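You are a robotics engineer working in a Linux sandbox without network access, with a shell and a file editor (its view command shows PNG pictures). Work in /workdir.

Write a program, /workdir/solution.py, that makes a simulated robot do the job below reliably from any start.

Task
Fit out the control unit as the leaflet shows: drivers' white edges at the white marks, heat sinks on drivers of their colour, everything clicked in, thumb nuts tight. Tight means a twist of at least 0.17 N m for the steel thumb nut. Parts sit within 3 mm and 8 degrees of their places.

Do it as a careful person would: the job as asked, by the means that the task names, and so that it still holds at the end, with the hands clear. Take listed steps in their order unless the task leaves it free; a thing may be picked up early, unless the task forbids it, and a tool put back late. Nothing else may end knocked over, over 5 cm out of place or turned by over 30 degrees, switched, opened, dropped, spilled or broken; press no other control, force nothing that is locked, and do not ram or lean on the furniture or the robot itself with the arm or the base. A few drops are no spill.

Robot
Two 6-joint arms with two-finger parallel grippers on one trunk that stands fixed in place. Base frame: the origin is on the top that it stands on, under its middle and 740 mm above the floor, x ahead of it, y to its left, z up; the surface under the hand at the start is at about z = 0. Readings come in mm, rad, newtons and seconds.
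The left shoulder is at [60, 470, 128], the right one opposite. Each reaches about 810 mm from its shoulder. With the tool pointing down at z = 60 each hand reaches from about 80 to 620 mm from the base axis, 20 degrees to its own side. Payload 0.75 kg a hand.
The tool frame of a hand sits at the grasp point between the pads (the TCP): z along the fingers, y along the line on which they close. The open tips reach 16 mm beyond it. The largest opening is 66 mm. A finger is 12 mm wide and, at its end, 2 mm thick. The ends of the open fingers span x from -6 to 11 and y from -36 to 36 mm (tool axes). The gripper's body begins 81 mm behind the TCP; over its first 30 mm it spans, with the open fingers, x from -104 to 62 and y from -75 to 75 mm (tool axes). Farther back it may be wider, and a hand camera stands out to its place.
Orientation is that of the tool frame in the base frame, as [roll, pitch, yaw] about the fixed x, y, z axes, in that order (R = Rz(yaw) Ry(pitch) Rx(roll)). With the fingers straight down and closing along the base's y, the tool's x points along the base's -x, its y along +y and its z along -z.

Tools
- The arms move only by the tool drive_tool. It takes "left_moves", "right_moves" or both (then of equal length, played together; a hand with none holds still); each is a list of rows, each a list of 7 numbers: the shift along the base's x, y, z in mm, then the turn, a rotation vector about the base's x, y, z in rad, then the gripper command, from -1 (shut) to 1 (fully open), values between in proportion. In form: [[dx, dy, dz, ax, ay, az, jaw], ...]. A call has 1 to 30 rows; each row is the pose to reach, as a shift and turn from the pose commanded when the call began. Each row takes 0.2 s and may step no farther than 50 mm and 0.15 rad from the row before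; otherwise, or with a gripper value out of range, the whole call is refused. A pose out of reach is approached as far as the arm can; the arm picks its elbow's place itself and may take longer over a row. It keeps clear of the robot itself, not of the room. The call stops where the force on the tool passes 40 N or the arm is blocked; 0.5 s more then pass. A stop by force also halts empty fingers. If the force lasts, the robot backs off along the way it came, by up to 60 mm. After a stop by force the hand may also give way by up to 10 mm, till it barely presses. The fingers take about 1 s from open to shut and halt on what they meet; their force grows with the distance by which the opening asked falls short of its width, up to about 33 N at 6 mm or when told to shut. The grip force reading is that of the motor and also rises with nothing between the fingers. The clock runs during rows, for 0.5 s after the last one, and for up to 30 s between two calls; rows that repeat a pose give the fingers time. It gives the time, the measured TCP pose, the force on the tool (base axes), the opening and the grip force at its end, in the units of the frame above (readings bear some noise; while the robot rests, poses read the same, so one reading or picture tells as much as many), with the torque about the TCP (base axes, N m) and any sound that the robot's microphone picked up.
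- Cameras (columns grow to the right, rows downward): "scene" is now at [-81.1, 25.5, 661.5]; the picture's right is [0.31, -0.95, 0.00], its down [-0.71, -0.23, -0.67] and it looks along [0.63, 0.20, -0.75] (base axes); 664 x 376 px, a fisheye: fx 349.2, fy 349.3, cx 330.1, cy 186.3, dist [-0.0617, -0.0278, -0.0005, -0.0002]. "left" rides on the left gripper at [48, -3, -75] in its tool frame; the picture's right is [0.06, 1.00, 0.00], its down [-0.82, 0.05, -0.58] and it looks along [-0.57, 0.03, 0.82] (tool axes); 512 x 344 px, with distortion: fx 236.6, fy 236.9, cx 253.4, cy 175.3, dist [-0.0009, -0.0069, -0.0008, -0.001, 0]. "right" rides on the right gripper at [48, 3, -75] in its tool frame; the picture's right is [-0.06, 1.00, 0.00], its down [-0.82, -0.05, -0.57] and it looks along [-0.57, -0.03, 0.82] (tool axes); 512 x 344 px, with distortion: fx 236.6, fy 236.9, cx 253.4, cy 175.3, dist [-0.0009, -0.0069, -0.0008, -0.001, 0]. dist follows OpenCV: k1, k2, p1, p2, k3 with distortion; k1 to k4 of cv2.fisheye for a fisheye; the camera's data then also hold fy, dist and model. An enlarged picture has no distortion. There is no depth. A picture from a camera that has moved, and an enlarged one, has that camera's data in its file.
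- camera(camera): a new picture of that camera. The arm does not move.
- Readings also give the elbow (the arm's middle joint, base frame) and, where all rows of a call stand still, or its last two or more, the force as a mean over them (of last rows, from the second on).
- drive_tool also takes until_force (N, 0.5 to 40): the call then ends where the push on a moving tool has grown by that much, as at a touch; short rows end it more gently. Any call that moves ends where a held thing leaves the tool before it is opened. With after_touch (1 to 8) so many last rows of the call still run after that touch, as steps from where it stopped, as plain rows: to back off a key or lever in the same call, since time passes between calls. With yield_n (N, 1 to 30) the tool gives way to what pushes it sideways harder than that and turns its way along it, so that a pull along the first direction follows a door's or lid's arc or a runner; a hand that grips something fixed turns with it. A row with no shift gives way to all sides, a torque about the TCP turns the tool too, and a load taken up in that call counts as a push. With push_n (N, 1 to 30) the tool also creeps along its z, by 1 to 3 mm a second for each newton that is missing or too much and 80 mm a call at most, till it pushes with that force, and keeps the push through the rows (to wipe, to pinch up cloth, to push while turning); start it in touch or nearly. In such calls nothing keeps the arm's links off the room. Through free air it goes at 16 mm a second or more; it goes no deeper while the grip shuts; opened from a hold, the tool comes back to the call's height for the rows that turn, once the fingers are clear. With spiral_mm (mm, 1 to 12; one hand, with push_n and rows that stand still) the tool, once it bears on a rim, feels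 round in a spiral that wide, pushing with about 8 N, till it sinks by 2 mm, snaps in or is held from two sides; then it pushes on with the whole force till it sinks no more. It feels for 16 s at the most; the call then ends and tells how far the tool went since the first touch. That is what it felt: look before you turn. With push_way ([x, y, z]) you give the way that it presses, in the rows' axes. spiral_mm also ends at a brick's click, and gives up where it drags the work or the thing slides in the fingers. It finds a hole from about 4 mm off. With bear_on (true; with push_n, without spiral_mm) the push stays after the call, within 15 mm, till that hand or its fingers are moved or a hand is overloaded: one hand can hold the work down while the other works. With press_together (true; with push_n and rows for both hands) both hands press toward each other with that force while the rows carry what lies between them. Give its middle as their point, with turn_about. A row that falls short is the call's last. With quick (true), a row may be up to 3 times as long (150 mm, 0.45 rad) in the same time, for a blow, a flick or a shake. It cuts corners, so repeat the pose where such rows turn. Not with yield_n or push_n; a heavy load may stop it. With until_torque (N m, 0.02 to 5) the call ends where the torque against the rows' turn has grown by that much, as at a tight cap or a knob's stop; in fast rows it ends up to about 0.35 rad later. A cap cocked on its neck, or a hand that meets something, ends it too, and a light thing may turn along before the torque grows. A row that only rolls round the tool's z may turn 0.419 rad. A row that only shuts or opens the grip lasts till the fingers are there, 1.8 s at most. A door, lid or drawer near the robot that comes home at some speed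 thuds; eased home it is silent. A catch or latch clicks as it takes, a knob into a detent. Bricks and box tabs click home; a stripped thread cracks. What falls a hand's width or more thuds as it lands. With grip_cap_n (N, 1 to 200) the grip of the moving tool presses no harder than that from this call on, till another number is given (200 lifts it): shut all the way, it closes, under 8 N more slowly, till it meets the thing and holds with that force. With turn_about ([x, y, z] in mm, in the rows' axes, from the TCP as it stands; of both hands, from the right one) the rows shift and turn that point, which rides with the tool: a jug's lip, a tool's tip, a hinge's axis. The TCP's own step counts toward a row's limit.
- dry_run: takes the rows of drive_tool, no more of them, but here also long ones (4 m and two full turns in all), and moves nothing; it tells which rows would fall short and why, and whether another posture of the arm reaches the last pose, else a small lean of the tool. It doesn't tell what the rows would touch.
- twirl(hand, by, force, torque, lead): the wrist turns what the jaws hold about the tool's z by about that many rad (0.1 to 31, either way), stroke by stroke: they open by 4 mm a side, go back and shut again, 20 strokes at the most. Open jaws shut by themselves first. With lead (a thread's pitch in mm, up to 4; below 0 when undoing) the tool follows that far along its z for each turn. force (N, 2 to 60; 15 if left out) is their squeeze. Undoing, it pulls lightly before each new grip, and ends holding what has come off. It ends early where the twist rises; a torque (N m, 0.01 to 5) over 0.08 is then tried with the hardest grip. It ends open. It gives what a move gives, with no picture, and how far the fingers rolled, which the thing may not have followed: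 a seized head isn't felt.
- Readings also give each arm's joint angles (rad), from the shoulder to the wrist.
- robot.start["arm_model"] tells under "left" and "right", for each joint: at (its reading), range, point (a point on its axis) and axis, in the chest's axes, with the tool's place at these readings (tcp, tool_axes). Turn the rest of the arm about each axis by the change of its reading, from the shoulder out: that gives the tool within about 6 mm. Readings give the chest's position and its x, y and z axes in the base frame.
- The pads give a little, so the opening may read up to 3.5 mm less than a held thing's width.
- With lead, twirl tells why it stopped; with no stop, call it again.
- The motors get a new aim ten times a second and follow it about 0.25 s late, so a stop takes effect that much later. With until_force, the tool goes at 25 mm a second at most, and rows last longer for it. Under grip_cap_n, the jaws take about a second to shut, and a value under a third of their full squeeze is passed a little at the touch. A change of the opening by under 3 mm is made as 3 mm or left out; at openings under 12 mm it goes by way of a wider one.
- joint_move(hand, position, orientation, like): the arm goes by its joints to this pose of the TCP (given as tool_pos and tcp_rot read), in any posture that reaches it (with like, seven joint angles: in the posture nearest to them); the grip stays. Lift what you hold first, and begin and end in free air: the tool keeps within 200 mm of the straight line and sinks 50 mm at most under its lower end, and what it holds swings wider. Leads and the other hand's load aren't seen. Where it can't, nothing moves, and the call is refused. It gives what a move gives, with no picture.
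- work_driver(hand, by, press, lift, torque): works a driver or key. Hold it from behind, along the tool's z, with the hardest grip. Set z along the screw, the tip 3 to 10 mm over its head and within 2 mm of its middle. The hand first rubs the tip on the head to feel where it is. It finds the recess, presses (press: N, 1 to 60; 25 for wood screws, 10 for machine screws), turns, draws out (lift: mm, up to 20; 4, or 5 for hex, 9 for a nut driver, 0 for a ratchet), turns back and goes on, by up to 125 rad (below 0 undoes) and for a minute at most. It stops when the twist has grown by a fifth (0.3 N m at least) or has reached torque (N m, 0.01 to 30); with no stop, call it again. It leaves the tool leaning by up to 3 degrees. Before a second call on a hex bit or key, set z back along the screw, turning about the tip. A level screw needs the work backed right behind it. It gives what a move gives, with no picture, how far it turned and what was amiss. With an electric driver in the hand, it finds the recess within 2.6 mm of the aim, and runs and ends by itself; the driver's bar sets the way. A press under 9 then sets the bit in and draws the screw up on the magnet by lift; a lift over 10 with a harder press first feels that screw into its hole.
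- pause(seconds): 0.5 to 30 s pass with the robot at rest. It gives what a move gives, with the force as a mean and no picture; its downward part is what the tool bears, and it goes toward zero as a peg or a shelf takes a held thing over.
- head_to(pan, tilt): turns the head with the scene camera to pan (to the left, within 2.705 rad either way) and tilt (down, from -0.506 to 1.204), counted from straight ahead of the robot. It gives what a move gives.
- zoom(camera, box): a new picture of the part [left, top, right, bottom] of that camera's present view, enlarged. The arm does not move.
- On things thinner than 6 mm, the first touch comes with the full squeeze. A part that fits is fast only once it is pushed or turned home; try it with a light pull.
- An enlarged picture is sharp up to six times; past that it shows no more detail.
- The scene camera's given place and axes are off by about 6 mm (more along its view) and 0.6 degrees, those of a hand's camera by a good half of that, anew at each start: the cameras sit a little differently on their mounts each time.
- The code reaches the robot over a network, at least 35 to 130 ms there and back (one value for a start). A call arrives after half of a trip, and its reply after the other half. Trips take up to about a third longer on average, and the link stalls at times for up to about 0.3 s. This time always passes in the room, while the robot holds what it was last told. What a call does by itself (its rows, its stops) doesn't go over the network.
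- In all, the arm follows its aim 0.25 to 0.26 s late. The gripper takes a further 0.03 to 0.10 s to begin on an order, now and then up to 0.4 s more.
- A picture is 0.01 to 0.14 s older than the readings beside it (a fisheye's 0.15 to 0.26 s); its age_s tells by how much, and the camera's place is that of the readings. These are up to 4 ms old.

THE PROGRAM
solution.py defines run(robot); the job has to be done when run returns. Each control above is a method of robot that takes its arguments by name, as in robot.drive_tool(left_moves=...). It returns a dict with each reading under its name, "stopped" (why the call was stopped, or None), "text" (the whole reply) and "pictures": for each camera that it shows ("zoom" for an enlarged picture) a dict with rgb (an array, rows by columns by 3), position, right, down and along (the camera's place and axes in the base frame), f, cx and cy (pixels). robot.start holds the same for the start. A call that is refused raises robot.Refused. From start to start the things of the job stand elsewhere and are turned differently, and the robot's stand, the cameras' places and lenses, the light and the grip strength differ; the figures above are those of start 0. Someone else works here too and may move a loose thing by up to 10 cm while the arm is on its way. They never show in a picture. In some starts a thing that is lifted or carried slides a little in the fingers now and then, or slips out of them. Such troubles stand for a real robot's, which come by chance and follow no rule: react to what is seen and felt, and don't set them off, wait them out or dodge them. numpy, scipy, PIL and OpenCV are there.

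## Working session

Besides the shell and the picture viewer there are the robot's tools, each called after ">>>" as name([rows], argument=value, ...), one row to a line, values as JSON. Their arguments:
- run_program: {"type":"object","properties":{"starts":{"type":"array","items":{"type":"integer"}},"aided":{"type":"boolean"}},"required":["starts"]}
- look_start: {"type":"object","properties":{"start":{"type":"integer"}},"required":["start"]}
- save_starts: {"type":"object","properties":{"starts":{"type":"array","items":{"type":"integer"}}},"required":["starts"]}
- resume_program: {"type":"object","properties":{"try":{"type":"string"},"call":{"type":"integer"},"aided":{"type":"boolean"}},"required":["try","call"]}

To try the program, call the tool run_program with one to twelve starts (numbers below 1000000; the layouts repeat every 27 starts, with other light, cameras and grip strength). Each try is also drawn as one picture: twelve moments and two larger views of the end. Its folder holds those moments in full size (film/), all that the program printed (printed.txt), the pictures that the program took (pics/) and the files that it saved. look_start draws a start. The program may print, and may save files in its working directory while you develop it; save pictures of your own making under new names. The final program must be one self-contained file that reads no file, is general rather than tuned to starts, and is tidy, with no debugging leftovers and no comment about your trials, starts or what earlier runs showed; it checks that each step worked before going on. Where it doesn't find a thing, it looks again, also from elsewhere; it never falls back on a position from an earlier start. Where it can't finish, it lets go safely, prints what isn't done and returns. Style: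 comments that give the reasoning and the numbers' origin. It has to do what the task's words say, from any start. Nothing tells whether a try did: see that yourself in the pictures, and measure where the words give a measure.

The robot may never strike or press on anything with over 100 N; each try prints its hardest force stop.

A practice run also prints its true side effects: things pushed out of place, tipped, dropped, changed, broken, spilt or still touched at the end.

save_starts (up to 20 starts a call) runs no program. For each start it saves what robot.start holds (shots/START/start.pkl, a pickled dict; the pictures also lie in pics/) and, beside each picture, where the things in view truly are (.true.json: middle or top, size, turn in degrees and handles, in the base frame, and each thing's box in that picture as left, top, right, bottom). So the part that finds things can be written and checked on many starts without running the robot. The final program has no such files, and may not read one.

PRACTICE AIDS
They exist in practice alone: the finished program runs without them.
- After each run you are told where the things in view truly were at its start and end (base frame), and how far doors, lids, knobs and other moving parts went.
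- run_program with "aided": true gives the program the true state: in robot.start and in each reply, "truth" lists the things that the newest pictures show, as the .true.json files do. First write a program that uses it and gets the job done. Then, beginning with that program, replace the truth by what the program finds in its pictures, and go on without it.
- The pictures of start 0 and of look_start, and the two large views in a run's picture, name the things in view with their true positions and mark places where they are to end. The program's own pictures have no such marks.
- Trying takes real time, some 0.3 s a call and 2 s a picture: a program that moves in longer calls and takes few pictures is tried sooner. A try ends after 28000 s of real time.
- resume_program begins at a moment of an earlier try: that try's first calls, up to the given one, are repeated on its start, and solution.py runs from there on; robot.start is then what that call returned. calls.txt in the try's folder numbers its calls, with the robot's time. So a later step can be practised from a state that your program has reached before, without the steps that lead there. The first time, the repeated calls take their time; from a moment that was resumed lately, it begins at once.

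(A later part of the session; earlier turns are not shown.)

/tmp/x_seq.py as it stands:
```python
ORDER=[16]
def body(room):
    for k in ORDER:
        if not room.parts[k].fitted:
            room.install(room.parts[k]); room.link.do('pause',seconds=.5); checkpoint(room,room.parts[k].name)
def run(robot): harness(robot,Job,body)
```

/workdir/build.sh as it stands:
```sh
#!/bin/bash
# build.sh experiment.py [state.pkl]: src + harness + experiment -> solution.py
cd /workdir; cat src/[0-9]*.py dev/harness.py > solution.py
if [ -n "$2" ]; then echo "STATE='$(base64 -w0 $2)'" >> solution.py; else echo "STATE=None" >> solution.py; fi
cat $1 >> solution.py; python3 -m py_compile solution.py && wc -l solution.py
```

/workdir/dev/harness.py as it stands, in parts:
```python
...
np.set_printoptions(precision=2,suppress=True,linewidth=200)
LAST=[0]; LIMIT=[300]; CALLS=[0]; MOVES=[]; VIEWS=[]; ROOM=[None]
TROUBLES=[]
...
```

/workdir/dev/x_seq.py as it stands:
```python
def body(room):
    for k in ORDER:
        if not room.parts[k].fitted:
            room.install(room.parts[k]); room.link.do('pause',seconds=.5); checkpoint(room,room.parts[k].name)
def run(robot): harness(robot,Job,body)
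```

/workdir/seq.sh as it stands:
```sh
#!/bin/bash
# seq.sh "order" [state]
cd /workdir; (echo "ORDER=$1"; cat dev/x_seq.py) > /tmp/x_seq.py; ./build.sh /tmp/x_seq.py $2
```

```bash
cd /workdir; cat src/40_vision.py src/45_search.py
```

```text
# ------------------------------------------------------------------ fitting shapes to pictures

# On log colours: shadows change all three channels alike, so brightness counts less than hue.
HUE_FIRST = 1.5 * np.eye(3) - np.full((3, 3), 1.0 / 3)


class View:
    """A picture without distortion and the pose T of its camera (x right, y down, z along the view).

    tint is the camera's colour cast; the exposure is the picture's own, and the mat in it tells that.
    """

    def __init__(self, picture, T, tint=None):
        self.rgb = cv2.GaussianBlur(picture['rgb'].astype(np.float32), (0, 0), 0.8)
        self.height, self.width = self.rgb.shape[:2]
        self.f, self.centre, self.T = picture['f'], np.array([picture['cx'], picture['cy']]), T
        cast_on_mat = np.log(self.rgb[::6, ::6].reshape(-1, 3) + 1) - np.log(PAINT_RGB[0])
        level = cast_on_mat.mean(1)
        hue = cast_on_mat - level[:, None]
        if tint is None:
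            tint = np.zeros(3)
            for width in (0.2, 0.15, 0.1, 0.06, 0.04):
                weight = np.exp(-((hue - tint) ** 2).sum(1) / width ** 2) * (level > -0.6)
                tint = weight @ hue / (weight.sum() + 1e-9)
        on_mat = (np.linalg.norm(hue - tint, axis=1) < 0.06) & (level > -0.7)
        self.tint, self.gain = tint, np.exp(tint + (np.percentile(level[on_mat], 65) if on_mat.mean() > 0.03 else 0.1))

    @property
    def origin(self):
        return self.T[:3, 3]

    def project(self, points):
        X = (points - self.origin) @ self.T[:3, :3]
        return self.centre + self.f * X[..., :2] / np.maximum(X[..., 2:], 1e-3)

    def rays(self, pixels):
        return unit(np.c_[(pixels - self.centre) / self.f, np.ones(len(pixels))]) @ self.T[:3, :3].T

    def inside(self, pixels, border=0.0):
        return ((pixels >= border) & (pixels <= [self.width - 1 - border, self.height - 1 - border])).all(-1)

    def scale(self, point):
        """Pixels per mm at that point."""
        return self.f / max(1.0, (point - self.origin) @ self.T[:3, 2])

    def sample(self, pixels, image=None):
        pixels = np.asarray(pixels, np.float32)
        return cv2.remap(self.rgb if image is None else image, pixels[..., 0], pixels[..., 1], cv2.INTER_LINEAR,
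                         borderMode=cv2.BORDER_REPLICATE)


class Outline:
    """The edge points of a shape at pose T that a view should show, and the colour step expected at each."""

    def __init__(self, view, shape, T, others=(), most=700, blind=()):
        R = T[:3, :3]
        P = carry(T, shape.edge_at)
        sight = (P - view.origin) @ R
        front_a, front_b = (sight * shape.face_a).sum(1) < 0, (sight * shape.face_b).sum(1) < 0
        drawn = (front_a != front_b) | (front_a & shape.edge_sharp)
        index = np.flatnonzero(drawn & view.inside(view.project(P), 4) & ((P - view.origin) @ view.T[:3, 2] > 10))
        index = index[np.linspace(0, len(index) - 1, min(len(index), 2 * most)).astype(int)]
        P, n = P[index], len(index)
        at = view.project(P)
        along = unit(view.project(P + 0.1 * shape.edge_way[index] @ R.T) - at)
        across = np.c_[-along[:, 1], along[:, 0]]
        # One ray at the edge tells whether it is hidden; one to each side tells what it separates.
        rays = view.rays(np.vstack([at, at + 1.5 * across, at - 1.5 * across]))
        depth, paint, normal, body = cast([(shape, T), *others], view.origin, rays)
        colour = np.log(shaded(paint, normal) + 10)
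        a, b = slice(n, 2 * n), slice(2 * n, None)
        self.crease = (paint[a] == paint[b]) & (body[a] == body[b])
        own, metal = (body == 0) & (paint != PAINT_NO['mat']), np.isin(paint, [PAINT_NO['steel'], PAINT_NO['brass']])
        keep = (depth[:n] > np.linalg.norm(P - view.origin, axis=1) - 0.15) & (own[a] | own[b])
        keep &= ~self.crease | ((normal[a] * normal[b]).sum(1) < 0.85)
        # Where the outline of what hides the shape is itself unsure, stay a few pixels away from it.
        if blind and n:
            for side in (-6, 6):
                for way in (across, along):
                    keep &= cast(blind, view.origin, view.rays(at + side * way))[0] > np.linalg.norm(P - view.origin, axis=1) + 3
        self.index, self.points, self.across = index[keep], shape.edge_at[index[keep]], across[keep]
        self.crease, self.change = self.crease[keep], ((colour[a] - colour[b]) @ HUE_FIRST)[keep]
        # Which of two faces of one colour is the brighter depends on the lamps, and so does the look of metal.
        size = np.linalg.norm(self.change, axis=1)
        self.unsigned = self.crease | (size < 0.15) | (metal[a] | metal[b])[keep]
        # The step that counts as a clear edge. White on white is faint, but it also has the least grain.
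        faint = ((paint[a] == PAINT_NO['white']) & (paint[b] == PAINT_NO['white']))[keep]
        self.enough = np.where(faint, 0.04, np.where(self.unsigned, 0.12, np.clip(0.3 * size, 0.08, 0.3)))

    def match(self, view, T, reach):
        """Looks up to reach pixels across each edge for its colour step: pixel, offset and strength (0 to 1)."""
        at = view.project(carry(T, self.points))
        stride = max(1.0, reach / 12)
        count = int(np.ceil(reach / stride)) + 2
        offsets = np.arange(-count, count + 1) * stride
        line = view.sample(at[:, None] + offsets[:, None] * self.across[:, None])
        rise = ((line[:, 2:] - line[:, :-2]) / (line.mean(1, keepdims=True) + 10)) @ HUE_FIRST
        size = np.linalg.norm(rise, axis=2)
        answer = (rise * unit(self.change)[:, None]).sum(2)
        answer *= np.clip(answer / (size + 1e-6) * 1.4, 0, 1)
        answer[self.unsigned] = size[self.unsigned]
        before, mid, after = answer[:, :-2], answer[:, 1:-1], answer[:, 2:]
        offsets = offsets[2:-2]
        merit = np.tanh(mid / self.enough[:, None]) * ((mid >= before) & (mid > after)) * np.exp(-0.7 * (offsets / reach) ** 2)
        rows, k = np.arange(len(at)), merit.argmax(1)
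        before, mid, after = before[rows, k], mid[rows, k], after[rows, k]
        fine = np.clip(0.5 * (before - after) / np.minimum(before - 2 * mid + after, -1e-6), -1, 1)
        strength = np.tanh(np.maximum(mid - np.minimum(0.02, self.enough / 4), 0) / self.enough) * (merit[rows, k] > 0)
        return at, offsets[k] + fine * stride, strength


def pixel_slopes(view, T, points, across):
    """How far each edge moves across itself in the picture for a small step of the pose T."""
    X = (carry(T, points) - view.origin) @ view.T[:3, :3]
    slope = np.c_[across, -(across * X[:, :2]).sum(1) / X[:, 2]] * (view.f / X[:, 2:])
    slope = slope @ view.T[:3, :3].T @ T[:3, :3]
    return np.c_[slope, np.cross(points, slope)]


class Fit:
    """A pose T, the share of the expected edges found there, their number, and T's information matrix."""

    def __init__(self, T, score=0.0, count=0, info=np.zeros((6, 6))):
        self.T, self.score, self.count, self.info = T, score, count, info


def stiffness(sigmas, axes=np.eye(3)):
    """Information matrix of spreads (3 in mm, 3 in degrees) that are given along the rows of axes."""
    A = np.kron(np.eye(2), axes)
    return A.T @ np.diag(1 / (np.array(sigmas, float) * [1, 1, 1, DEG, DEG, DEG]) ** 2) @ A


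def adjoint(T):
    """Takes a small step in the axes of pose T to the same motion as a step of the frame that T is given in."""
    R = T[:3, :3]
    return np.block([[R, np.cross(T[:3, 3], R.T).T], [np.zeros((3, 3)), R]])


def fit(view, shape, T, prior, reach=2.0, others=(), blind=(), expected=None, most=700):
    """Pulls the shape's edges onto the picture's, from up to reach mm away.

    prior is an information matrix in the shape's axes that ties the pose to expected (T if left out).
    """
    expected = T if expected is None else expected
    reach = float(np.clip(reach * view.scale(carry(T, shape.middle)), 3, 60))
    reaches = [reach]
    while reaches[-1] > 2.5:
        reaches.append(max(2.5, reaches[-1] * 0.6))
    for reach in reaches + [2.0]:
        outline = Outline(view, shape, T, others, most, blind)
        if len(outline.points) < 12:
            return Fit(T)
        at, offset, strength = outline.match(view, T, reach)
        # Creases of bevels lie close together and mislead from afar; neighbouring points err alike,
        # so all together count as some 60 independent ones.
        trust = np.where(outline.crease, 0.15 if reach > 5 else 0.5, 1.0)
        spread = max(0.4, reach / 5)
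        for _ in range(4):
            miss = offset + ((at - view.project(carry(T, outline.points))) * outline.across).sum(1)
            weight = trust * strength / (1 + (miss / (1.5 * spread)) ** 2) ** 2 * min(1, 60 / len(miss)) / spread ** 2
            J = pixel_slopes(view, T, outline.points, outline.across)
            info = J.T @ (J * weight[:, None])
            T = T @ step(np.linalg.solve(info + prior, J.T @ (weight * miss) + prior @ gap(T, expected)))
    score = (trust * np.minimum(1, 1.5 * strength) * np.exp(-(miss / 1.2) ** 2)).sum() / trust.sum()
    return Fit(T, score, len(miss), info)


def best_fit(view, shape, starts, *how):
    """The best of the fits from these poses. Seen from one side, wrong poses fit nearly as well as the true one,
    so the others have to fit clearly better than the first, which is the likeliest."""
    fits = [fit(view, shape, T, *how) for T in starts]
    return max(fits, key=lambda found: found.score + 0.08 * (found is fits[0]))


# ------------------------------------------------------------------ searching for shapes by their colours

# How bright a face may be, against its paint: one that looks up, and one that is upright or in a shadow.
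SHADES = np.tile([[0.62, 0.8, 1.0, 1.25, 0.62], [0.28, 0.4, 0.56, 0.78, 0.4]], (len(PAINTS), 1, 1))
SHADES[PAINT_NO['steel'], 0] = 0.7, 1.0, 1.45, 2.1, 2.1       # it may mirror a lamp
# The last shade of each coloured paint has a veil of glare over it.
TONES = PAINT_RGB[:, None, None] * SHADES[..., None]
TONES[np.ptp(PAINT_RGB, axis=1) > 90, :, -1] += [[58], [22]]
EDGE_WORTH = 0.6        # mm2 of the right colour that each cell along a right edge is worth, per mm of its length


def likeness(colours, gain):
    """How well each colour fits each paint, lit and shaded, from 0 to 1: shape (..., paints, 2)."""
    expected = np.log(np.minimum(255, TONES * gain) + 12).reshape(-1, 3)
    grey = np.ones(3) / np.sqrt(3)
    hue = expected - np.log(gain)
    hue -= hue.mean(1, keepdims=True)
    strength = np.linalg.norm(hue, axis=1, keepdims=True)
    along = unit(hue + [1e-3, 0, -1e-3])
    # Gloss washes a colour out but hardly shifts its hue, hence the wider spread along it.
    axes = np.stack([along / (0.06 + 0.25 * strength), np.cross(grey, along) / (0.06 + 0.08 * strength),
                     np.broadcast_to(grey / 0.35, along.shape)], 1).astype(np.float32)
    centres, costs = (axes @ expected[..., None]).astype(np.float32), []
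    for some in np.array_split(np.log(colours.reshape(-1, 3).astype(np.float32) + 12), colours.size // 12000 + 1):
        miss = axes @ some.T - centres
        costs.append((miss * miss).sum(1).reshape(2 * len(PAINTS), SHADES.shape[2], -1).min(1).T)
    return np.exp(-np.vstack(costs) / 2).reshape(*colours.shape[:-1], len(PAINTS), 2)


def grown(mask, cells):
    size = 2 * int(round(cells)) + 1
    return cv2.dilate(mask.astype(np.uint8), cv2.getStructuringElement(cv2.MORPH_ELLIPSE, (size, size))) > 0


def ridges(image, least):
    """How clearly an image of log colours shows an edge, from 0 to 1, for each of 6 directions."""
    gx, gy = (cv2.Sobel(image.astype(np.float32), cv2.CV_32F, *order, scale=0.25) for order in ((1, 0), (0, 1)))
    size, angle = np.sqrt((gx * gx + gy * gy).mean(2)), np.arctan2(2 * (gx * gy).sum(2), (gx * gx - gy * gy).sum(2))
    return [np.clip(size / least - 0.4, 0, 1) * np.maximum(np.cos(angle - k * np.pi / 3), 0) ** 2 for k in range(6)]


def drawing(paint, normal, body):
    """An image in which all faces differ."""
    return np.dstack([np.log(PAINT_RGB[paint]), normal, 0.5 * (body >= 0)])


class Patch:
    """A square of cells round a point of a view, and for each paint what a cell gains from being of that paint
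    rather than the mat or one of the known bodies, whose places may be off by doubt mm.

    Colours don't tell white on white or green on green. With edges, those that no known body has gain too.
    """

    def __init__(self, view, centre, radius, spread, known, doubt, edges):
        self.view, self.centre, self.cell = view, centre, max(radius / 20, (radius + spread) / 70)
        self.half, self.rim = int((radius + spread) / self.cell) + 4, int(radius / self.cell) + 3
        sight = unit(centre - view.origin)
        right = unit(np.cross(view.T[:3, 1], sight))
        k = np.arange(-self.half, self.half + 1) * self.cell
        self.points = centre + k[None, :, None] * right + k[:, None, None] * np.cross(sight, right)
        self.rays = unit(self.points - view.origin)
        at = view.project(self.points)
        blur = 0.35 * self.cell * view.scale(centre)
        colours = np.mean([view.sample(at + blur * np.array(corner)) for corner in itertools.product((-1, 0, 1), repeat=2)], 0)
        like = likeness(colours, view.gain)
        depth, paint, normal, body = (a.reshape(len(k), len(k), *a.shape[1:]) for a in cast(known, view.origin, self.rays.reshape(-1, 3)))
        ground = like[..., 0, :].max(2)
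        for p in np.unique(paint[body >= 0]):
            ground = np.maximum(ground, like[..., p, :].max(2) * grown((paint == p) & (body >= 0), doubt / self.cell))
        self.depth, self.open = depth, view.inside(at) & ~grown(depth < norm(centre - view.origin) - radius, 1)
        self.gain = (like - ground[..., None, None]) * self.open[..., None, None]
        self.edges = []
        if edges:
            for seen, expected in zip(ridges(np.log(colours + 10), 0.08), ridges(drawing(paint, normal, body), 0.05)):
                new = seen * self.open * np.where(grown(expected > 0.3, 1), 0.25, 1)
                self.edges.append(cv2.GaussianBlur(cv2.dilate(new, np.ones((3, 3))), (0, 0), 1) - 0.12)

    def spots(self, paints):
        """The two places that hold most of these paints, if that is more than a speck."""
        amount, places = cv2.GaussianBlur(self.gain[..., [PAINT_NO[p] for p in paints], :].max((2, 3)), (0, 0), 4 / self.cell), []
        while len(places) < 2 and amount.max() > 0.12:
            at = np.unravel_index(amount.argmax(), amount.shape)
            places.append(self.view.origin + self.rays[at] * min(self.depth[at], (8 - self.view.origin[2]) / min(self.rays[at][2], -0.1)))
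            cv2.circle(amount, (int(at[1]), int(at[0])), int(25 / self.cell), 0, -1)
        return places

    def stencil(self, shape, T, window):
        """Weights on the gains: the shape's faces and edges, and against them its main paint in a band outside it."""
        rays = self.rays[window]
        _, paint, normal, body = (a.reshape(*rays.shape[:2], *a.shape[1:]) for a in cast([(shape, T)], self.view.origin, rays.reshape(-1, 3)))
        face = np.where(body < 0, -1, 2 * paint + (normal[..., 2] < 0.55))
        gain, inside = self.gain.reshape(*self.open.shape, -1), face >= 0
        beyond = -np.clip(self.gain[..., shape.solids[0].paint, :].max(2), 0, 1)
        layers = [(gain[..., f], face == f) for f in np.unique(face[inside])] + [(beyond, grown(inside, 3) & ~grown(inside, 0.6))]
        if self.edges:
            layers += [(seen, EDGE_WORTH / self.cell * drawn) for seen, drawn in zip(self.edges, ridges(drawing(paint, normal, body), 0.15))]
        return layers, inside

    def best_place(self, shape, T, level):
        """Slides the shape from T to where it gains most: gain (mm2) and pose."""
        middle, sight = carry(T, shape.middle), unit(self.centre - self.view.origin)
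        T = shift(*(self.centre - middle + level * sight * (middle - self.centre)[2] / min(sight[2], -0.2))) @ T
        window = (slice(self.half - self.rim, self.half + self.rim + 1),) * 2
        total = sum(cv2.matchTemplate(np.ascontiguousarray(gain, np.float32), mask.astype(np.float32), cv2.TM_CCORR)
                    for gain, mask in self.stencil(shape, T, window)[0])
        row, column = np.unravel_index(total.argmax(), total.shape)
        way = self.points[row + self.rim, column + self.rim] - self.view.origin
        way = way * ((self.centre - self.view.origin)[2] / way[2] if level else 1)
        return total.max() * self.cell ** 2, shift(*(self.view.origin + way - self.centre)) @ T

    def judge(self, shape, T):
        """The gain (mm2) of the shape at T, and its share of the shape's visible area."""
        layers, inside = self.stencil(shape, T, (slice(None),) * 2)
        total = sum((gain * mask).sum() for gain, mask in layers)
        return total * self.cell ** 2, total / max((inside & self.open).sum(), 0.3 * inside.sum(), 1)


def merit(found):
    return found.gain * (0.05 + found.score)


def locate(view, shape, guesses, spread, sigmas, known=(), blind=(), doubt=3.0, level=True, tries=4, edges=False):
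    """The best fit of a shape that lies within spread mm of one of the guesses, which share their place.

    sigmas say how far the edges may pull it from there, in the base frame's axes. With level, it is slid along
    the table rather than across the view. The fit also carries the gain and share of its colours.
    """
    known = [*known, *blind]
    centre = carry(guesses[0], shape.middle)
    for spread in [spread] + [shape.radius / 3] * bool(spread > 0.1 * norm(centre - view.origin)):
        patch = Patch(view, centre, shape.radius, spread, known, doubt, edges)
        found = sorted((patch.best_place(shape, T, level) for T in guesses), key=lambda entry: -entry[0])
        centre = carry(found[0][1], shape.middle)
        guesses = [T for _, T in found[:max(12, len(found) // 8)]]
    starts, middle, fits = found[:tries], shift(*shape.middle), []
    # Guesses from all round lie far apart, so the best of them are also turned by smaller steps while that gains.
    for entry in found[:tries] if tries > 4 else ():
        for angle in (12, 12, 6):
            turned = [entry[1] @ middle @ pose(R(side * angle * DEG)) @ inv(middle) for R in (rx, ry, rz) for side in SIDES]
            entry = max([entry] + [patch.best_place(shape, T, level) for T in turned], key=lambda entry: entry[0])
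        # Most things come to rest on a face.
        axis = max(np.vstack([entry[1][:3, :3].T, -entry[1][:3, :3].T]), key=lambda axis: axis[2])
        starts += [entry, patch.best_place(shape, pose(rotation(np.cross(axis, UP))) @ entry[1], level)]
    for _, T in starts:
        prior = stiffness(sigmas, T[:3, :3])
        result = fit(view, shape, T, prior, 2.5 * patch.cell, known, blind, most=250)
        result.gain, result.share = patch.judge(shape, result.T)
        fits.append(result)
    return max(fits, key=merit)
```

```bash
cd /workdir; ./seq.sh "[8,9]"
```

```text
2628 solution.py
```

```bash
cd /workdir; sed -i 's/LIMIT=\[300\]/LIMIT=[90]/' solution.py; cat src/50_arm.py
```

```text
# ------------------------------------------------------------------ the arms
# The links are those of robot.start['arm_model']: waist, shoulder, elbow and a wrist whose three axes meet.

SHOULDER = {'left': np.array([59.7, 470, 128.1]), 'right': np.array([59.7, -470, 128.1])}
JOINT_SIGNS = {'left': np.array([-1, 1, 1, -1, 1, -1]), 'right': np.ones(6)}
UPPER_ARM, FOREARM, HAND, ELBOW_BEND = 305.94, 300.0, 200.0, 0.1974
# The joints' ranges less a margin; the elbow and the wrist also stay away from their straight positions.
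LOWEST = np.array([-2.9, -1.7, 0.34, -2.9, 0.35, -2.9])
HIGHEST = np.array([2.9, 1.17, 2.95, 2.9, 2.1, 2.9])
# On the way it may use a part of that margin.
ENDS = LOWEST - [0.1, 0.08, 0.1, 0.1, 0.2, 0.1], HIGHEST + [0.1, 0.03, 0.12, 0.1, 0.07, 0.1]
# A joint sticks until its aim has moved by up to this much (rad), as seen in sweeps back and forth.
STICKING = np.array([0.012, 0.055, 0.028, 0.022, 0.018, 0.014])
# By so much the places scatter where it comes to rest on the same move.
SCATTER = np.array([0.002, 0.005, 0.007, 0.003, 0.005, 0.003])
# The joints' stiffness in N mm per rad.
SPRINGS = np.array([43, 265, 227, 10.4, 37, 10.4]) * 1e3
# Swung to and fro by these angles, a wrist joint ends within 2 mrad of its aim; else it moves in jumps of 5 to 12.
SHAKE = np.array([18, -14, 11, -9, 7, -5, 3, 0, 0]) / 1000
SHOULDER_JOINT, ROLL_JOINT = np.eye(6)[[1, 5]]
REACH = 604.0
DOWN = np.diag([-1.0, 1.0, -1.0])


def forward(side, q):
    upper, fore = rz(q[0]) @ ry(q[1] + ELBOW_BEND), rz(q[0]) @ ry(q[1] + q[2])
    R = fore @ rz(q[3]) @ ry(q[4]) @ rz(q[5])
    return pose(R, SHOULDER[side] + UPPER_ARM * upper[:, 2] + FOREARM * fore[:, 2] + HAND * R[:, 2])


def inverse(side, T):
    """Joint angles with the elbow up; for a pose that is too far, those of the arm stretched toward it."""
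    wrist = T[:3, 3] - HAND * T[:3, 2] - SHOULDER[side]
    bend = np.arccos(np.clip((wrist @ wrist - UPPER_ARM ** 2 - FOREARM ** 2) / (2 * UPPER_ARM * FOREARM), -1, 1))
    waist, elbow = np.arctan2(wrist[1], wrist[0]), bend + ELBOW_BEND
    shoulder = (np.arctan2(np.hypot(*wrist[:2]), wrist[2]) - ELBOW_BEND
                - np.arctan2(FOREARM * np.sin(bend), UPPER_ARM + FOREARM * np.cos(bend)))
    M = (rz(waist) @ ry(shoulder + elbow)).T @ T[:3, :3]
    return np.array([waist, shoulder, elbow, np.arctan2(M[1, 2], M[0, 2]), np.arccos(np.clip(M[2, 2], -1, 1)),
                     np.arctan2(M[2, 1], -M[2, 0])])


def droop(q):
    """How far the motors must aim beyond the joints to bear the arm's weight (fitted to rests in 32 postures)."""
    fore = ry(q[1] + q[2])
    wrist = fore @ rz(q[3])
    pull = np.cross(UP, (wrist @ ry(q[4]))[:, 2])
    shoulder = 2.8 - 20 * np.sin(q[1] + ELBOW_BEND) - 17.6 * np.sin(q[1] + q[2]) - 3 * pull[1]
    return np.array([0, shoulder, -4.7, -8.4 * pull @ fore[:, 2], -4 * pull @ wrist[:, 1], 0]) / 1000


def friction(q):
    """How far each joint trails its aim for its friction, which at the shoulder grows with the load."""
    return np.array([2.3, 8.3 - 460 * droop(q)[1], 7.7, 2.5, 4.0, 2.4]) / 1000


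def slack(q):
    """How far the tightest joint is from the end of its usable range."""
    return float(np.minimum(q - LOWEST, HIGHEST - q).min())


def picture_pose(picture):
    U, _, V = np.linalg.svd(np.array([picture['right'], picture['down'], picture['along']]).T)
    return pose(U @ V, picture['position'])


def swung(T, target, way, point):
    """The tool's pose T, turned about way like the target and swung about the wrist till that point of it lies on the
    line that runs along way through its place at the target. A millimetre leans it by just a quarter of a degree."""
    wrist, turn = carry(T, (0, 0, -HAND)), rotvec(target @ inv(T)) @ way
    lever = carry(T, point) - wrist
    miss = carry(target, point) - carry(T, point) - turn * np.cross(way, lever)
    return shift(*wrist) @ pose(rotation(turn * way + np.cross(way, miss) / (lever @ way))) @ shift(*-wrist) @ T


class Trouble(Exception):
    """A step did not come out as it should."""


class Stopped(Trouble):
    """The robot ended a move early."""


class Lost(Trouble):
    """A thing is not where it was thought to be."""


class Link:
    """The robot's controls and its newest readings."""

    def __init__(self, robot):
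        self.robot, self.angles, self.sounds = robot, {}, []
        self.take(robot.start)

    def ask(self, control, **arguments):
        try:
            reply = getattr(self.robot, control)(**arguments)
        except self.robot.Refused as refusal:
            raise Trouble(f'{control} was refused: {refusal}') from None
        self.sounds += [reply['heard']] if reply.get('heard') else []
        return reply

    def take(self, reply):
        self.last = reply
        for side in SHOULDER:
            q = np.array(reply[f'{side}_joint angles'])[[0, 1, 3, 4, 5, 6]] * JOINT_SIGNS[side]
            # The place of the TCP is read more finely than the joints' angles that it comes from.
            change = wrap(inverse(side, pose(forward(side, q)[:3, :3], reply[f'{side}_tool_pos'])) - q)
            self.angles[side] = q + change * (np.abs(change).max() < 0.03)
        return reply

    def snapped(self, since):
        return any('snap' in sound or 'click' in sound for sound in self.sounds[since:])

    def do(self, control, **arguments):
        return self.take(self.ask(control, **arguments))

    def zoom(self, camera, box):
        return self.ask('zoom', camera=camera, box=[round(float(b), 1) for b in box])['pictures']['zoom']


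class Arm:
    """One arm. Poses are the true ones of its fingers: the readings, corrected by the calibration."""

    def __init__(self, link, side, lens):
        self.link, self.side, self.lens = link, side, lens
        self.base, self.offsets, self.flange = EYE, np.zeros(6), EYE
        self.sights = []                        # joint angles, the unit's pose in the tool frame, and its true pose
        self.mount = self.eye = inv(forward(side, self.q)) @ picture_pose(lens)     # the camera as told, and as it is
        self.tint = View(lens, EYE).tint
        self.aim, self.jaw = self.q, 1.0
        self.lead = np.zeros(6)                 # the way that each joint has turned last
        self.rests = 0                          # how often it has rested since the robot last shifted its aim
        self.bias = np.zeros(6)                 # what its friction has lately needed beyond the usual
        self.aligned = False                    # the lean of the robot's aim has been measured
        self.held = self.grasp = None           # the part between the fingers
        self.taken = self.grip = None           # its pose in the tool frame: when it was taken, and when last seen

    def reading(self, name):
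        return self.link.last[f'{self.side}_{name}']

    @property
    def q(self):
        return self.link.angles[self.side]

    @property
    def opening(self):
        return self.reading('gripper_width')

    @property
    def T(self):
        return self.place(self.q)

    def place(self, q):
        return self.base @ forward(self.side, q + self.offsets) @ self.flange

    def solve(self, T):
        q = inverse(self.side, inv(self.base) @ T @ inv(self.flange)) - self.offsets
        return np.r_[q[:5], wrap(q[5])]

    def within_reach(self, T, spare=8.0):
        """The pose T, drawn level toward the shoulder till it lies within reach with so many mm to spare."""
        wrist = carry(inv(self.base) @ T @ inv(self.flange), (0, 0, -HAND)) - SHOULDER[self.side]
        excess = norm(wrist[:2]) - np.sqrt(max((REACH - spare) ** 2 - wrist[2] ** 2, 0))
        return shift(*(-max(excess, 0) * unit(wrist[:2]))) @ T

    def drawn_off(self, T, way, distance):
        """The pose T, moved along way. At full stretch a small error of the aim flips the elbow over, so once the
        fingers are 9 mm away, a stretched arm also draws in."""
        return self.within_reach(shift(*way * distance) @ T, np.clip((distance - 9) / 3, 0, 12))

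    def calibrate(self):
        """Fits the place of its base, its joints' offsets and its flange to the sights."""
        spreads = np.array([8, 8, 3, 0.01, 0.01, 0.02] + [0.05] * 6 + [1, 1, 1.5, 0.003, 0.003, 0.003])
        foot, weights, x = shift(*SHOULDER[self.side][:2]), np.ones(len(self.sights)), np.zeros(18)

        def misses(x):
            base, self.offsets, flange = (x * spreads).reshape(3, 6)
            self.base, self.flange = foot @ step(base) @ inv(foot), step(flange)
            return np.array([gap(true, self.place(q) @ seen) for q, seen, true in self.sights]) / [0.3, 0.3, 0.3, 0.002, 0.002, 0.0012]

        for _ in range(3):
            x = least_squares(lambda x: np.r_[x, (misses(x) * weights[:, None]).ravel()], x, method='lm', ftol=1e-4, diff_step=None).x
            weights = 1 / np.sqrt(1 + (misses(x) ** 2).mean(1) / 2)
        log('  calibrate', np.sqrt((misses(x) ** 2).mean(0)), (x * spreads / np.r_[1, 1, 1, [DEG] * 9, 1, 1, 1, [DEG] * 3]))

    def hold(self, part, grasp, grip):
        self.held, self.grasp, part.T = part, grasp, None
        self.taken = self.grip = self.centred(grip)

    def centred(self, grip):
        """The fingers centre what they hold, and line it up with their pads."""
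        closing, middle = grip[:3, self.grasp.axis], self.held.shape.middle
        R = grip[:3, :3]
        if self.held.kind != 'nut':
            R = rotation(np.cross(closing, [0, np.sign(closing[1]), 0])) @ R
        return pose(R, carry(grip, middle) * [1, 0, 1] - R @ middle)

    def bodies(self):
        """What of the hand hides things from its camera."""
        return [(fingers(round(self.opening * 2) / 2), self.T)] + ([(self.held.shape, self.T @ self.grip)] if self.held else [])

    def look(self, points, margin=0.0):
        """An enlarged picture that shows these points with so many mm round them."""
        lens, X = self.lens, carry(inv(self.T @ self.eye), np.atleast_2d(points))
        depth = np.maximum(X[:, 2:], 30)
        at, pad = lens['f'] * X[:, :2] / depth + [lens['cx'], lens['cy']], lens['f'] * margin / depth
        size = np.array(lens['rgb'].shape[1::-1], float)
        low, high = np.clip((at - pad).min(0), 0, size), np.clip((at + pad).max(0), 0, size)
        # The shapes are true to about 0.2 mm: more than 6 pixels a mm would only show their faults.
        half = size / 2 * np.clip(max(((high - low) / size).max(), lens['f'] / depth.min() / 6), 1 / 6, 1)
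        middle = np.clip((low + high) / 2, half, size - half)
        return View(self.link.zoom(self.side, [*(middle - half), *(middle + half)]), self.T @ self.eye, self.tint)

    def rows(self, aims):
        A, *rest = (forward(self.side, q + droop(q) + self.bias) for q in (self.aim, *aims))
        rows, turn = [], np.zeros(3)
        for B in rest:
            # Past half a turn the rotation vector goes on growing rather than flipping over.
            w = rotvec(B[:3, :3] @ A[:3, :3].T)
            turn = min(w, w - 2 * np.pi * unit(w), key=lambda v: norm(v - turn))
            rows.append([*map(float, B[:3, 3] - A[:3, 3]), *map(float, turn), self.jaw])
        return {f'{self.side}_moves': rows}

    def allowed(self, T, spare):
        """The robot keeps the hand well away from the arm's own base, and only it knows just how far."""
        inward = SHOULDER[self.side][:2] - carry(T, TIP)[:2]
        if norm(inward) > 215:
            return True
        way = np.linspace(self.aim, self.solve(shift(*-60 * unit(inward), 130) @ T), 9)[1:]
        way = [*way, self.solve(shift(*spare * unit(inward)) @ T)]
        short = self.link.ask('dry_run', **self.rows(way)).get(f'{self.side} hand would fall short', '')
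        return str(len(way)) not in short.split('(')[0]

    def follow(self, aims, **options):
        """Moves the aim through these joint angles, a row each, or more where a step is too long."""
        path, aims = [], np.clip(aims, *ENDS)
        for start, end in zip([self.aim, *aims], aims):
            n = 1
            while True:
                poses = [forward(self.side, start + (end - start) * k / n) for k in range(n + 1)]
                steps = np.array([gap(A, B) for A, B in zip(poses, poses[1:])])
                turn = 0.135 if np.abs(end - start)[:5].max() > 1e-9 else 0.3        # a mere roll may be faster
                if np.linalg.norm(steps[:, :3], axis=1).max() < 44 and np.linalg.norm(steps[:, 3:], axis=1).max() < turn:
                    break
                n += 1 + n // 4
            path += [start + (end - start) * k / n for k in range(1, n + 1)]
            self.lead = np.clip(self.lead + (end - start) / friction(end), -1, 1)
        # 20 rows turn by less than half a turn, so that their rotation vectors stay unambiguous.
        for first in range(0, len(path), 20):
            reply = self.link.do('drive_tool', **self.rows(path[first:first + 20]), **options)
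            self.aim = path[first:first + 20][-1]
            behind = np.abs(self.aim - self.q).max()
            short = 'short by' in reply['text'] or behind > 0.4
            if short or reply['stopped'] or 'now the measured one' in reply['text']:
                self.forget_aim()
            self.check(reply)
            if short and behind > 0.1:
                raise Stopped(f'the {self.side} arm has fallen short')
        return reply

    def check(self, reply):
        # The thinnest part, a fuse, keeps the fingers more than 3 mm apart.
        if self.held and self.jaw == -1 and (self.opening < 1.5 or 'left the tool' in (reply['stopped'] or '')):
            part, self.held = self.held, None
            part.hints = [carry(self.T @ self.grip, part.shape.middle)]
            raise Trouble(f'the {part.name} has slipped out of the {self.side} hand')
        if reply['stopped']:
            raise Stopped(reply['stopped'])

    def forget_aim(self):
        self.aim, self.lead, self.rests, self.bias, self.aligned = self.q, np.zeros(6), 0, np.zeros(6), False

    def revise(self, aim, bias):
        """Takes another view of where the robot aims, but keeps the lean of that aim if it has been measured."""
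        lost = (self.aim + self.bias - aim - bias) * self.aligned
        self.aim, self.bias = aim, bias + [0, 0, 0, lost[3], lost[[1, 2, 4]].sum(), 0]

    def rested(self):
        """Rows count from the robot's own aim, which stops and falling short shift unseen. At rest in free air
        the joints tell where it is, but for where they happen to stick: so it is the mean of all the rests that
        counts, and what is left of each is put down to friction."""
        error = self.aim - self.q - self.lead * friction(self.q)
        change = error - np.clip(0.6 * error, -SCATTER, SCATTER)
        self.rests = 1 + self.rests * (np.abs(change).max() < 0.035)        # more than that is not friction
        log('      rested', error * 1000, self.rests, self.bias * 1000)
        self.revise(self.aim - change, (self.bias + change) * (1 - 1 / self.rests))

    def relax(self, but=0):
        """Ends any push or pull, but for that of the joints named, and stays where it is."""
        self.follow([np.where(but, self.aim, self.q)] * 2)
        self.lead = self.lead * but

    def open_to(self, width, **options):
        self.jaw = float(np.clip(width / 33 - 1, -1, 1))
        return self.follow([self.aim] * 2, **options)

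    def roll_to(self, angle, **options):
        return self.follow([np.r_[self.aim[:5], angle]], **options)

    def align(self, turns):
        """Where the robot's aim leans against the one kept here, a roll swings the wrist round on a cone. A stretched
        elbow shows that swing enlarged, so rolls by these turns and back tell the lean."""
        start, q = self.aim[5], self.q

        def swing(lean, turn):
            T = forward(self.side, q + [0, 0, 0, *lean, 0])
            return inverse(self.side, pose(rotation(turn * forward(self.side, q)[:3, 2]) @ T[:3, :3], T[:3, 3]))[2] - q[2]

        def measured(turn):
            self.roll_to(start + turn)
            there = self.q[2]
            self.roll_to(start)
            return there - self.q[2]

        for _ in range(3):
            swings = np.array([measured(turn) for turn in turns])
            if not self.rests:
                return
            # The elbow moves in jumps, which carry it about a third farther than its aim.
            lean = least_squares(lambda lean: np.r_[[swing(lean, turn) for turn in turns] - swings / 1.35, 0.5 * lean], np.zeros(2)).x
            log('  align', swings * 1000, lean * 1000, q[2])
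            self.bias, self.aligned = self.bias + [0, 0, 0, *lean, 0], True
            if np.abs(swings).max() < 0.02:
                return

    def come_in(self, target, way, back=25.0):
        """Arrives at the target along the direction way, from so many mm back, with every joint last moved as it
        moves on that way. Then the joints' friction holds the hand off its aim by the same amount each time,
        and the hand goes straight on when the aim does."""
        goal = self.solve(target)
        start, before = (goal + wrap(self.solve(self.drawn_off(target, -way, d)) - goal) for d in (back, 6))
        turning = np.where(goal - before < -1e-3, -1, 1)
        aim = goal + turning * friction(goal)
        wound = aim - turning * np.maximum(turning * (goal - start), 1.3 * STICKING)
        self.follow([aim + start - goal, wound, wound, *(wound + (aim - wound) * k for k in (0.4, 0.7, 0.9, 1, 1, 1))])
        self.rested()

    def settle(self, target, way):
        """Comes in until the wrist can do the rest."""
        for _ in range(3):
            self.come_in(target, way)
            miss = carry(self.T, TIP) - carry(target, TIP)
            log('    settle', miss, rotvec(self.T @ inv(target)) / DEG)
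            if norm(np.cross(miss, way)) < 2.0 and norm(miss) < 4.0 and norm(gap(self.T, target)[3:]) < 1.0 * DEG:
                break

    def steer(self, target, way, point, advance):
        """Goes on along way by so many mm, and onto the target's line."""
        start = swung(self.T, target, way, point)
        self.glide([shift(*way * d) @ start for d in np.linspace(0, advance, int(advance / 4) + 2)[1:]])

    def trim(self, target, way, point, reach, fine=0.35, drop=0.0):
        """Swings a point of the tool onto the target's line, till no wrist joint puts it off by more than fine mm,
        nor what reaches so far out from the tool's axis. With drop, this is to hold after a dip by that much."""
        level = carry(self.T, point)[2] - drop
        for _ in range(5):
            q = self.dipped(self.q, point, level if drop else None)
            change = wrap(self.solve(swung(self.place(q), target, way, point)) - q)
            wrong = np.abs(change) * [0, 0, 0, HAND * np.sin(q[4]), HAND, reach] > fine
            log('    trim', change[3:] * 1000)
            if not wrong.any():
                break
            aim = np.where(wrong, self.q + change, self.aim)
            self.follow([aim + wrong * angle for angle in SHAKE])
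            self.revise(aim + 0.6 * wrong * (self.q - aim), self.bias)
            self.lead = self.lead * ~wrong

    def dipped(self, q, point, level):
        """The joint angles q with the shoulder turned till that point of the tool is at that level."""
        for _ in range(3 if level is not None else 0):
            here, on = (carry(self.place(q + SHOULDER_JOINT * angle), point)[2] for angle in (0, 1e-3))
            q = q + SHOULDER_JOINT * 1e-3 * (level - here) / (on - here)
        return q

    def dip(self, point, drop, force, others=None):
        """Lowers a point of the tool by drop mm, and on till it bears with that force or a few mm more. Only the
        shoulder turns, and the others aim nearer to where they are: they stay stuck, so the way is a known arc without their jumps."""
        at, rising = carry(self.T, point), drop < 0 and not force
        lead, ease = SHOULDER_JOINT * (-1 if rising else 1), np.inf if rising else 0.6 * friction(self.q)
        others = self.aim + np.clip(self.q - self.aim, -ease, ease) if others is None else others
        aim = self.dipped(self.q, point, at[2] - drop) + lead * (friction(self.q) + self.leaning(-UP * force, at))
        start, aim = (np.where(SHOULDER_JOINT, shoulder, others) for shoulder in (self.aim, aim))
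        self.follow([*np.linspace(start, aim, int(abs(drop) / 3) + 3)[1:], aim])
        self.lead = lead

    def bearing(self, point, force, place):
        """The aim with which a point of the tool presses down with that force. The soft wrist would creep aside from
        one push to the next, so it is drawn back to within 1.5 mm of the place where the pushes began."""
        at = carry(self.T, point)
        astray = (place - at) * [1, 1, 0]
        back = swung(self.T, shift(*unit(astray) * max(norm(astray) - 1.5, 0)) @ self.T, -UP, point)
        return self.q + wrap(self.solve(back) - self.q) + SHOULDER_JOINT * friction(self.q) + self.leaning(-UP * force, at)

    def rock(self, point, force, place):
        """Presses down with that point of the tool, while the wrist pushes it round in a circle and twists it to and
        fro. Sideways it takes some 0.3 of the push to move a pin down a funnel; more would slide the unit."""
        at, pressing, ramp = carry(self.T, point), self.bearing(point, force, place), (0.5, 1, 1, 1, 1, 1, 1, 1, 0.7, 0.3)
        self.follow([pressing] + [pressing + share * (self.leaning(0.3 * force * rz(1.05 * k)[:, 0], at) + ROLL_JOINT * 0.02 * np.sin(1.7 * k))
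                                  for k, share in enumerate(ramp)] + [pressing])

    def leaning(self, force, point):
        """By how much the aim must go beyond the joints for that point of the hand to press with that force (N)."""
        local = carry(inv(self.T), point)
        slopes = np.array([carry(self.place(self.q + 1e-4 * axis), local) - point for axis in np.eye(6)]) / 1e-4
        return slopes @ force / SPRINGS

    def glide(self, poses):
        """Goes on from where the hand is through these poses. A joint that turns back is first given its slack."""
        q, lead, half, aims = self.q, self.lead, friction(self.q), []
        sag = self.aim - q - lead * half
        for T in poses:
            new = q + wrap(self.solve(self.within_reach(T, 0)) - q)
            turned = np.where(np.abs(new - q) > 0.0012, np.sign(new - q), lead)
            if (turned * lead < 0).any():
                aims.append(q + sag + turned * half)
            q, lead = new, turned
            aims.append(q + sag + lead * half)
        self.follow([*aims, aims[-1]])
        self.lead = lead

    def withdraw(self, way, distance):
        self.glide([self.drawn_off(self.T, way, d) for d in (2, 5, 9, 15, 25, distance, distance)])

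    def unfold(self):
        """An elbow that has flipped over only comes back by way of the straight arm."""
        for _ in range(4):
            if self.q[2] < ELBOW_BEND - 0.02:
                outward = unit(carry(forward(self.side, self.q), (0, 0, -HAND)) - SHOULDER[self.side])
                self.link.do('drive_tool', **{f'{self.side}_moves': [[*map(float, 6 * outward), 0.0, 0.0, 0.0, self.jaw]]})
                self.forget_aim()
                log('  unfold', self.q)
```

>>> run_program(starts=[150], aided=true)

```text
start 150: the program ran to its end; ended at 313 s after 170 calls; force stops 0; side effects: none; picture: runs/073_start150/film.png
truly, at the start (base frame, mm): control unit middle [326.0, 161.0, 47.0], turned -118.0 degrees; fan bridge middle [449.0, 435.0, 7.0], turned -14.0 degrees; red motor driver middle [89.0, 270.0, 7.0], turned 44.0 degrees; green motor driver middle [169.0, 552.0, 7.0], turned 39.0 degrees; blue motor driver middle [-6.0, 236.0, 7.0], turned 89.0 degrees; purple motor driver middle [243.0, 451.0, 9.0], turned 128.0 degrees; red heat sink middle [339.0, 313.0, 7.0], turned -118.0 degrees; green heat sink middle [283.0, 318.0, 7.0], turned 22.0 degrees; blue heat sink middle [313.0, 485.0, 7.0], turned -111.0 degrees; purple heat sink middle [284.0, 372.0, 7.0], turned 55.0 degrees; red blade fuse middle [330.0, -191.0, 3.0], turned -81.0 degrees; blue blade fuse middle [278.0, -59.0, 3.0], turned -8.0 degrees; yellow blade fuse middle [336.0, -55.0, 3.0], turned -165.0 degrees; relay middle [149.0, 170.0, 7.0], turned 133.0 degrees; green terminal block middle [226.0, -305.0, 6.0], turned -81.0 degrees; orange terminal block middle [407.0, -135.0, 6.0], turned -129.0 degrees
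truly, at the end (base frame, mm): control unit middle [326.0, 161.0, 47.0], turned -118.0 degrees; fan bridge middle [449.0, 435.0, 7.0], turned -14.0 degrees; red motor driver middle [89.0, 270.0, 7.0], turned 44.0 degrees; green motor driver middle [169.0, 552.0, 7.0], turned 39.0 degrees; blue motor driver middle [-6.0, 236.0, 7.0], turned 89.0 degrees; purple motor driver middle [243.0, 451.0, 9.0], turned 128.0 degrees; red heat sink middle [339.0, 313.0, 7.0], turned -118.0 degrees; green heat sink middle [283.0, 318.0, 7.0], turned 22.0 degrees; blue heat sink middle [313.0, 485.0, 7.0], turned -111.0 degrees; purple heat sink middle [284.0, 372.0, 7.0], turned 55.0 degrees; red blade fuse middle [356.0, -278.0, 3.0], turned -72.0 degrees; relay middle [149.0, 170.0, 7.0], turned 133.0 degrees; green terminal block middle [226.0, -305.0, 6.0], turned -81.0 degrees; orange terminal block middle [407.0, -135.0, 6.0], turned -129.0 degrees; steel thumb nut middle [330.0, -116.0, 7.0], turned -10.0 degrees; steel thumb nut middle [430.0, -219.0, 7.0], turned 1.0 degrees
 0. 0. 0. 0.]
[135]       rested [-0.06  3.21 -5.28 -0.85  3.05  2.12] 7 [ 0.7  -0.75  0.61  0.43 -0.54  0.18]
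[135] PLAN red fuse 3 right 1 20.96 21.43 left 0.0 0.02
[136]   travel right 1 30 30
[140]   see red fuse 24 0.74 0.72 [ 353.14 -281.28    2.79] moved [-0.02 -0.23  0.25] tilt 1.21
[142]       rested [-1.2   0.68 -1.96 -0.6   6.58  7.18] 8 [0. 0. 0. 0. 0. 0.]
[142]     settle [ 0.5   0.65 -0.23] [ 0.14 -0.33  0.4 ]
[143]   see red fuse 1 0.73 0.69 [ 353.21 -281.35    2.77] moved [ 0.07 -0.07 -0.02] tilt 2.33
[143]     trim [-2.7   3.04  8.49]
[145]     trim [ 2.35 -0.84 -9.87]
[145]   at part [0.15 0.5  0.28 1.19 0.87 0.48] [1.6, 0.6, 3.4]
[146]   shut 0.0 25.9 [-0.08  1.19  1.47  0.95  0.91  0.41]
[148]       rested [-2.2  -0.4   0.42  2.96  0.05 -1.12] 9 [-0.42  0.24 -0.68 -0.21  2.3   3.65]
[148] TROUBLE the fingers shut to 0.0 mm on the red fuse
Amiss: the fingers shut to 0.0 mm on the red fuse.
[149]       rested [ 0.   -0.03  0.36  0.   -0.33  0.01] 4 [0. 0. 0. 0. 0. 0.]
[151]       rested [-1.76  0.66  1.43  3.53 -2.14 -9.42] 10 [-1.16  0.07 -0.46  0.87  2.06  2.85]
[151] PLAN red fuse 3 right 1 20.0 20.29 left 0.0 0.02
[152]   travel right 1 31 30
[156]   see red fuse 24 0.67 0.82 [ 353.28 -281.36    1.71] moved [ 0.07 -0.   -1.06] tilt 0.86
[158]       rested [-0.32 -0.91 -3.44 -0.93  4.62  0.65] 11 [0. 0. 0. 0. 0. 0.]
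[158]     settle [-0.5   0.01 -1.17] [0.04 0.01 0.02]
[159]   see red fuse 1 0.71 0.82 [ 353.21 -281.01    2.53] moved [-0.07  0.35  0.82] tilt 1.68
[159]     trim [ 0.7  -2.59 -1.39]
[161]     trim [-3.2  -4.2   1.75]
[161]   at part [ 0.57 -0.98  0.17  0.05 -0.84  0.02] [0.4, -0.4, 2.9]
[162]   shut 0.0 26.0 [ 0.48 -1.54  1.69  0.33 -0.91 -0.03]
[164]       rested [-4.24  2.36  0.99 -2.   -4.82  2.97] 12 [-0.12 -0.33 -1.25 -0.34  1.68  0.24]
[164] TROUBLE the fingers shut to 0.0 mm on the red fuse
Amiss: the fingers shut to 0.0 mm on the red fuse.
[165]       rested [0. 0. 0. 0. 0. 0.] 5 [ 0.   -0.01  0.11  0.   -0.1   0.  ]
[167]       rested [ 2.68  3.6  -2.5   0.69  3.93  1.4 ] 13 [-2.16  0.56 -0.78 -1.04 -0.23  1.31]
[167] PLAN red fuse 3 right 1 22.88 24.28 left 0.0 0.02
[168]   travel right 1 8 30
EXC ['File "solution.py", line 1985, in approach', 'File "solution.py", line 2579, in follow', 'File "solution.py", line 994, in follow', 'File "solution.py", line 859, in do', 'File "solution.py", line 840, in ask', 'File "solution.py", line 2570, in g', 'SystemError: dev limit']
[170] END real 197.43 cpu 39.93 sim 312.0
```

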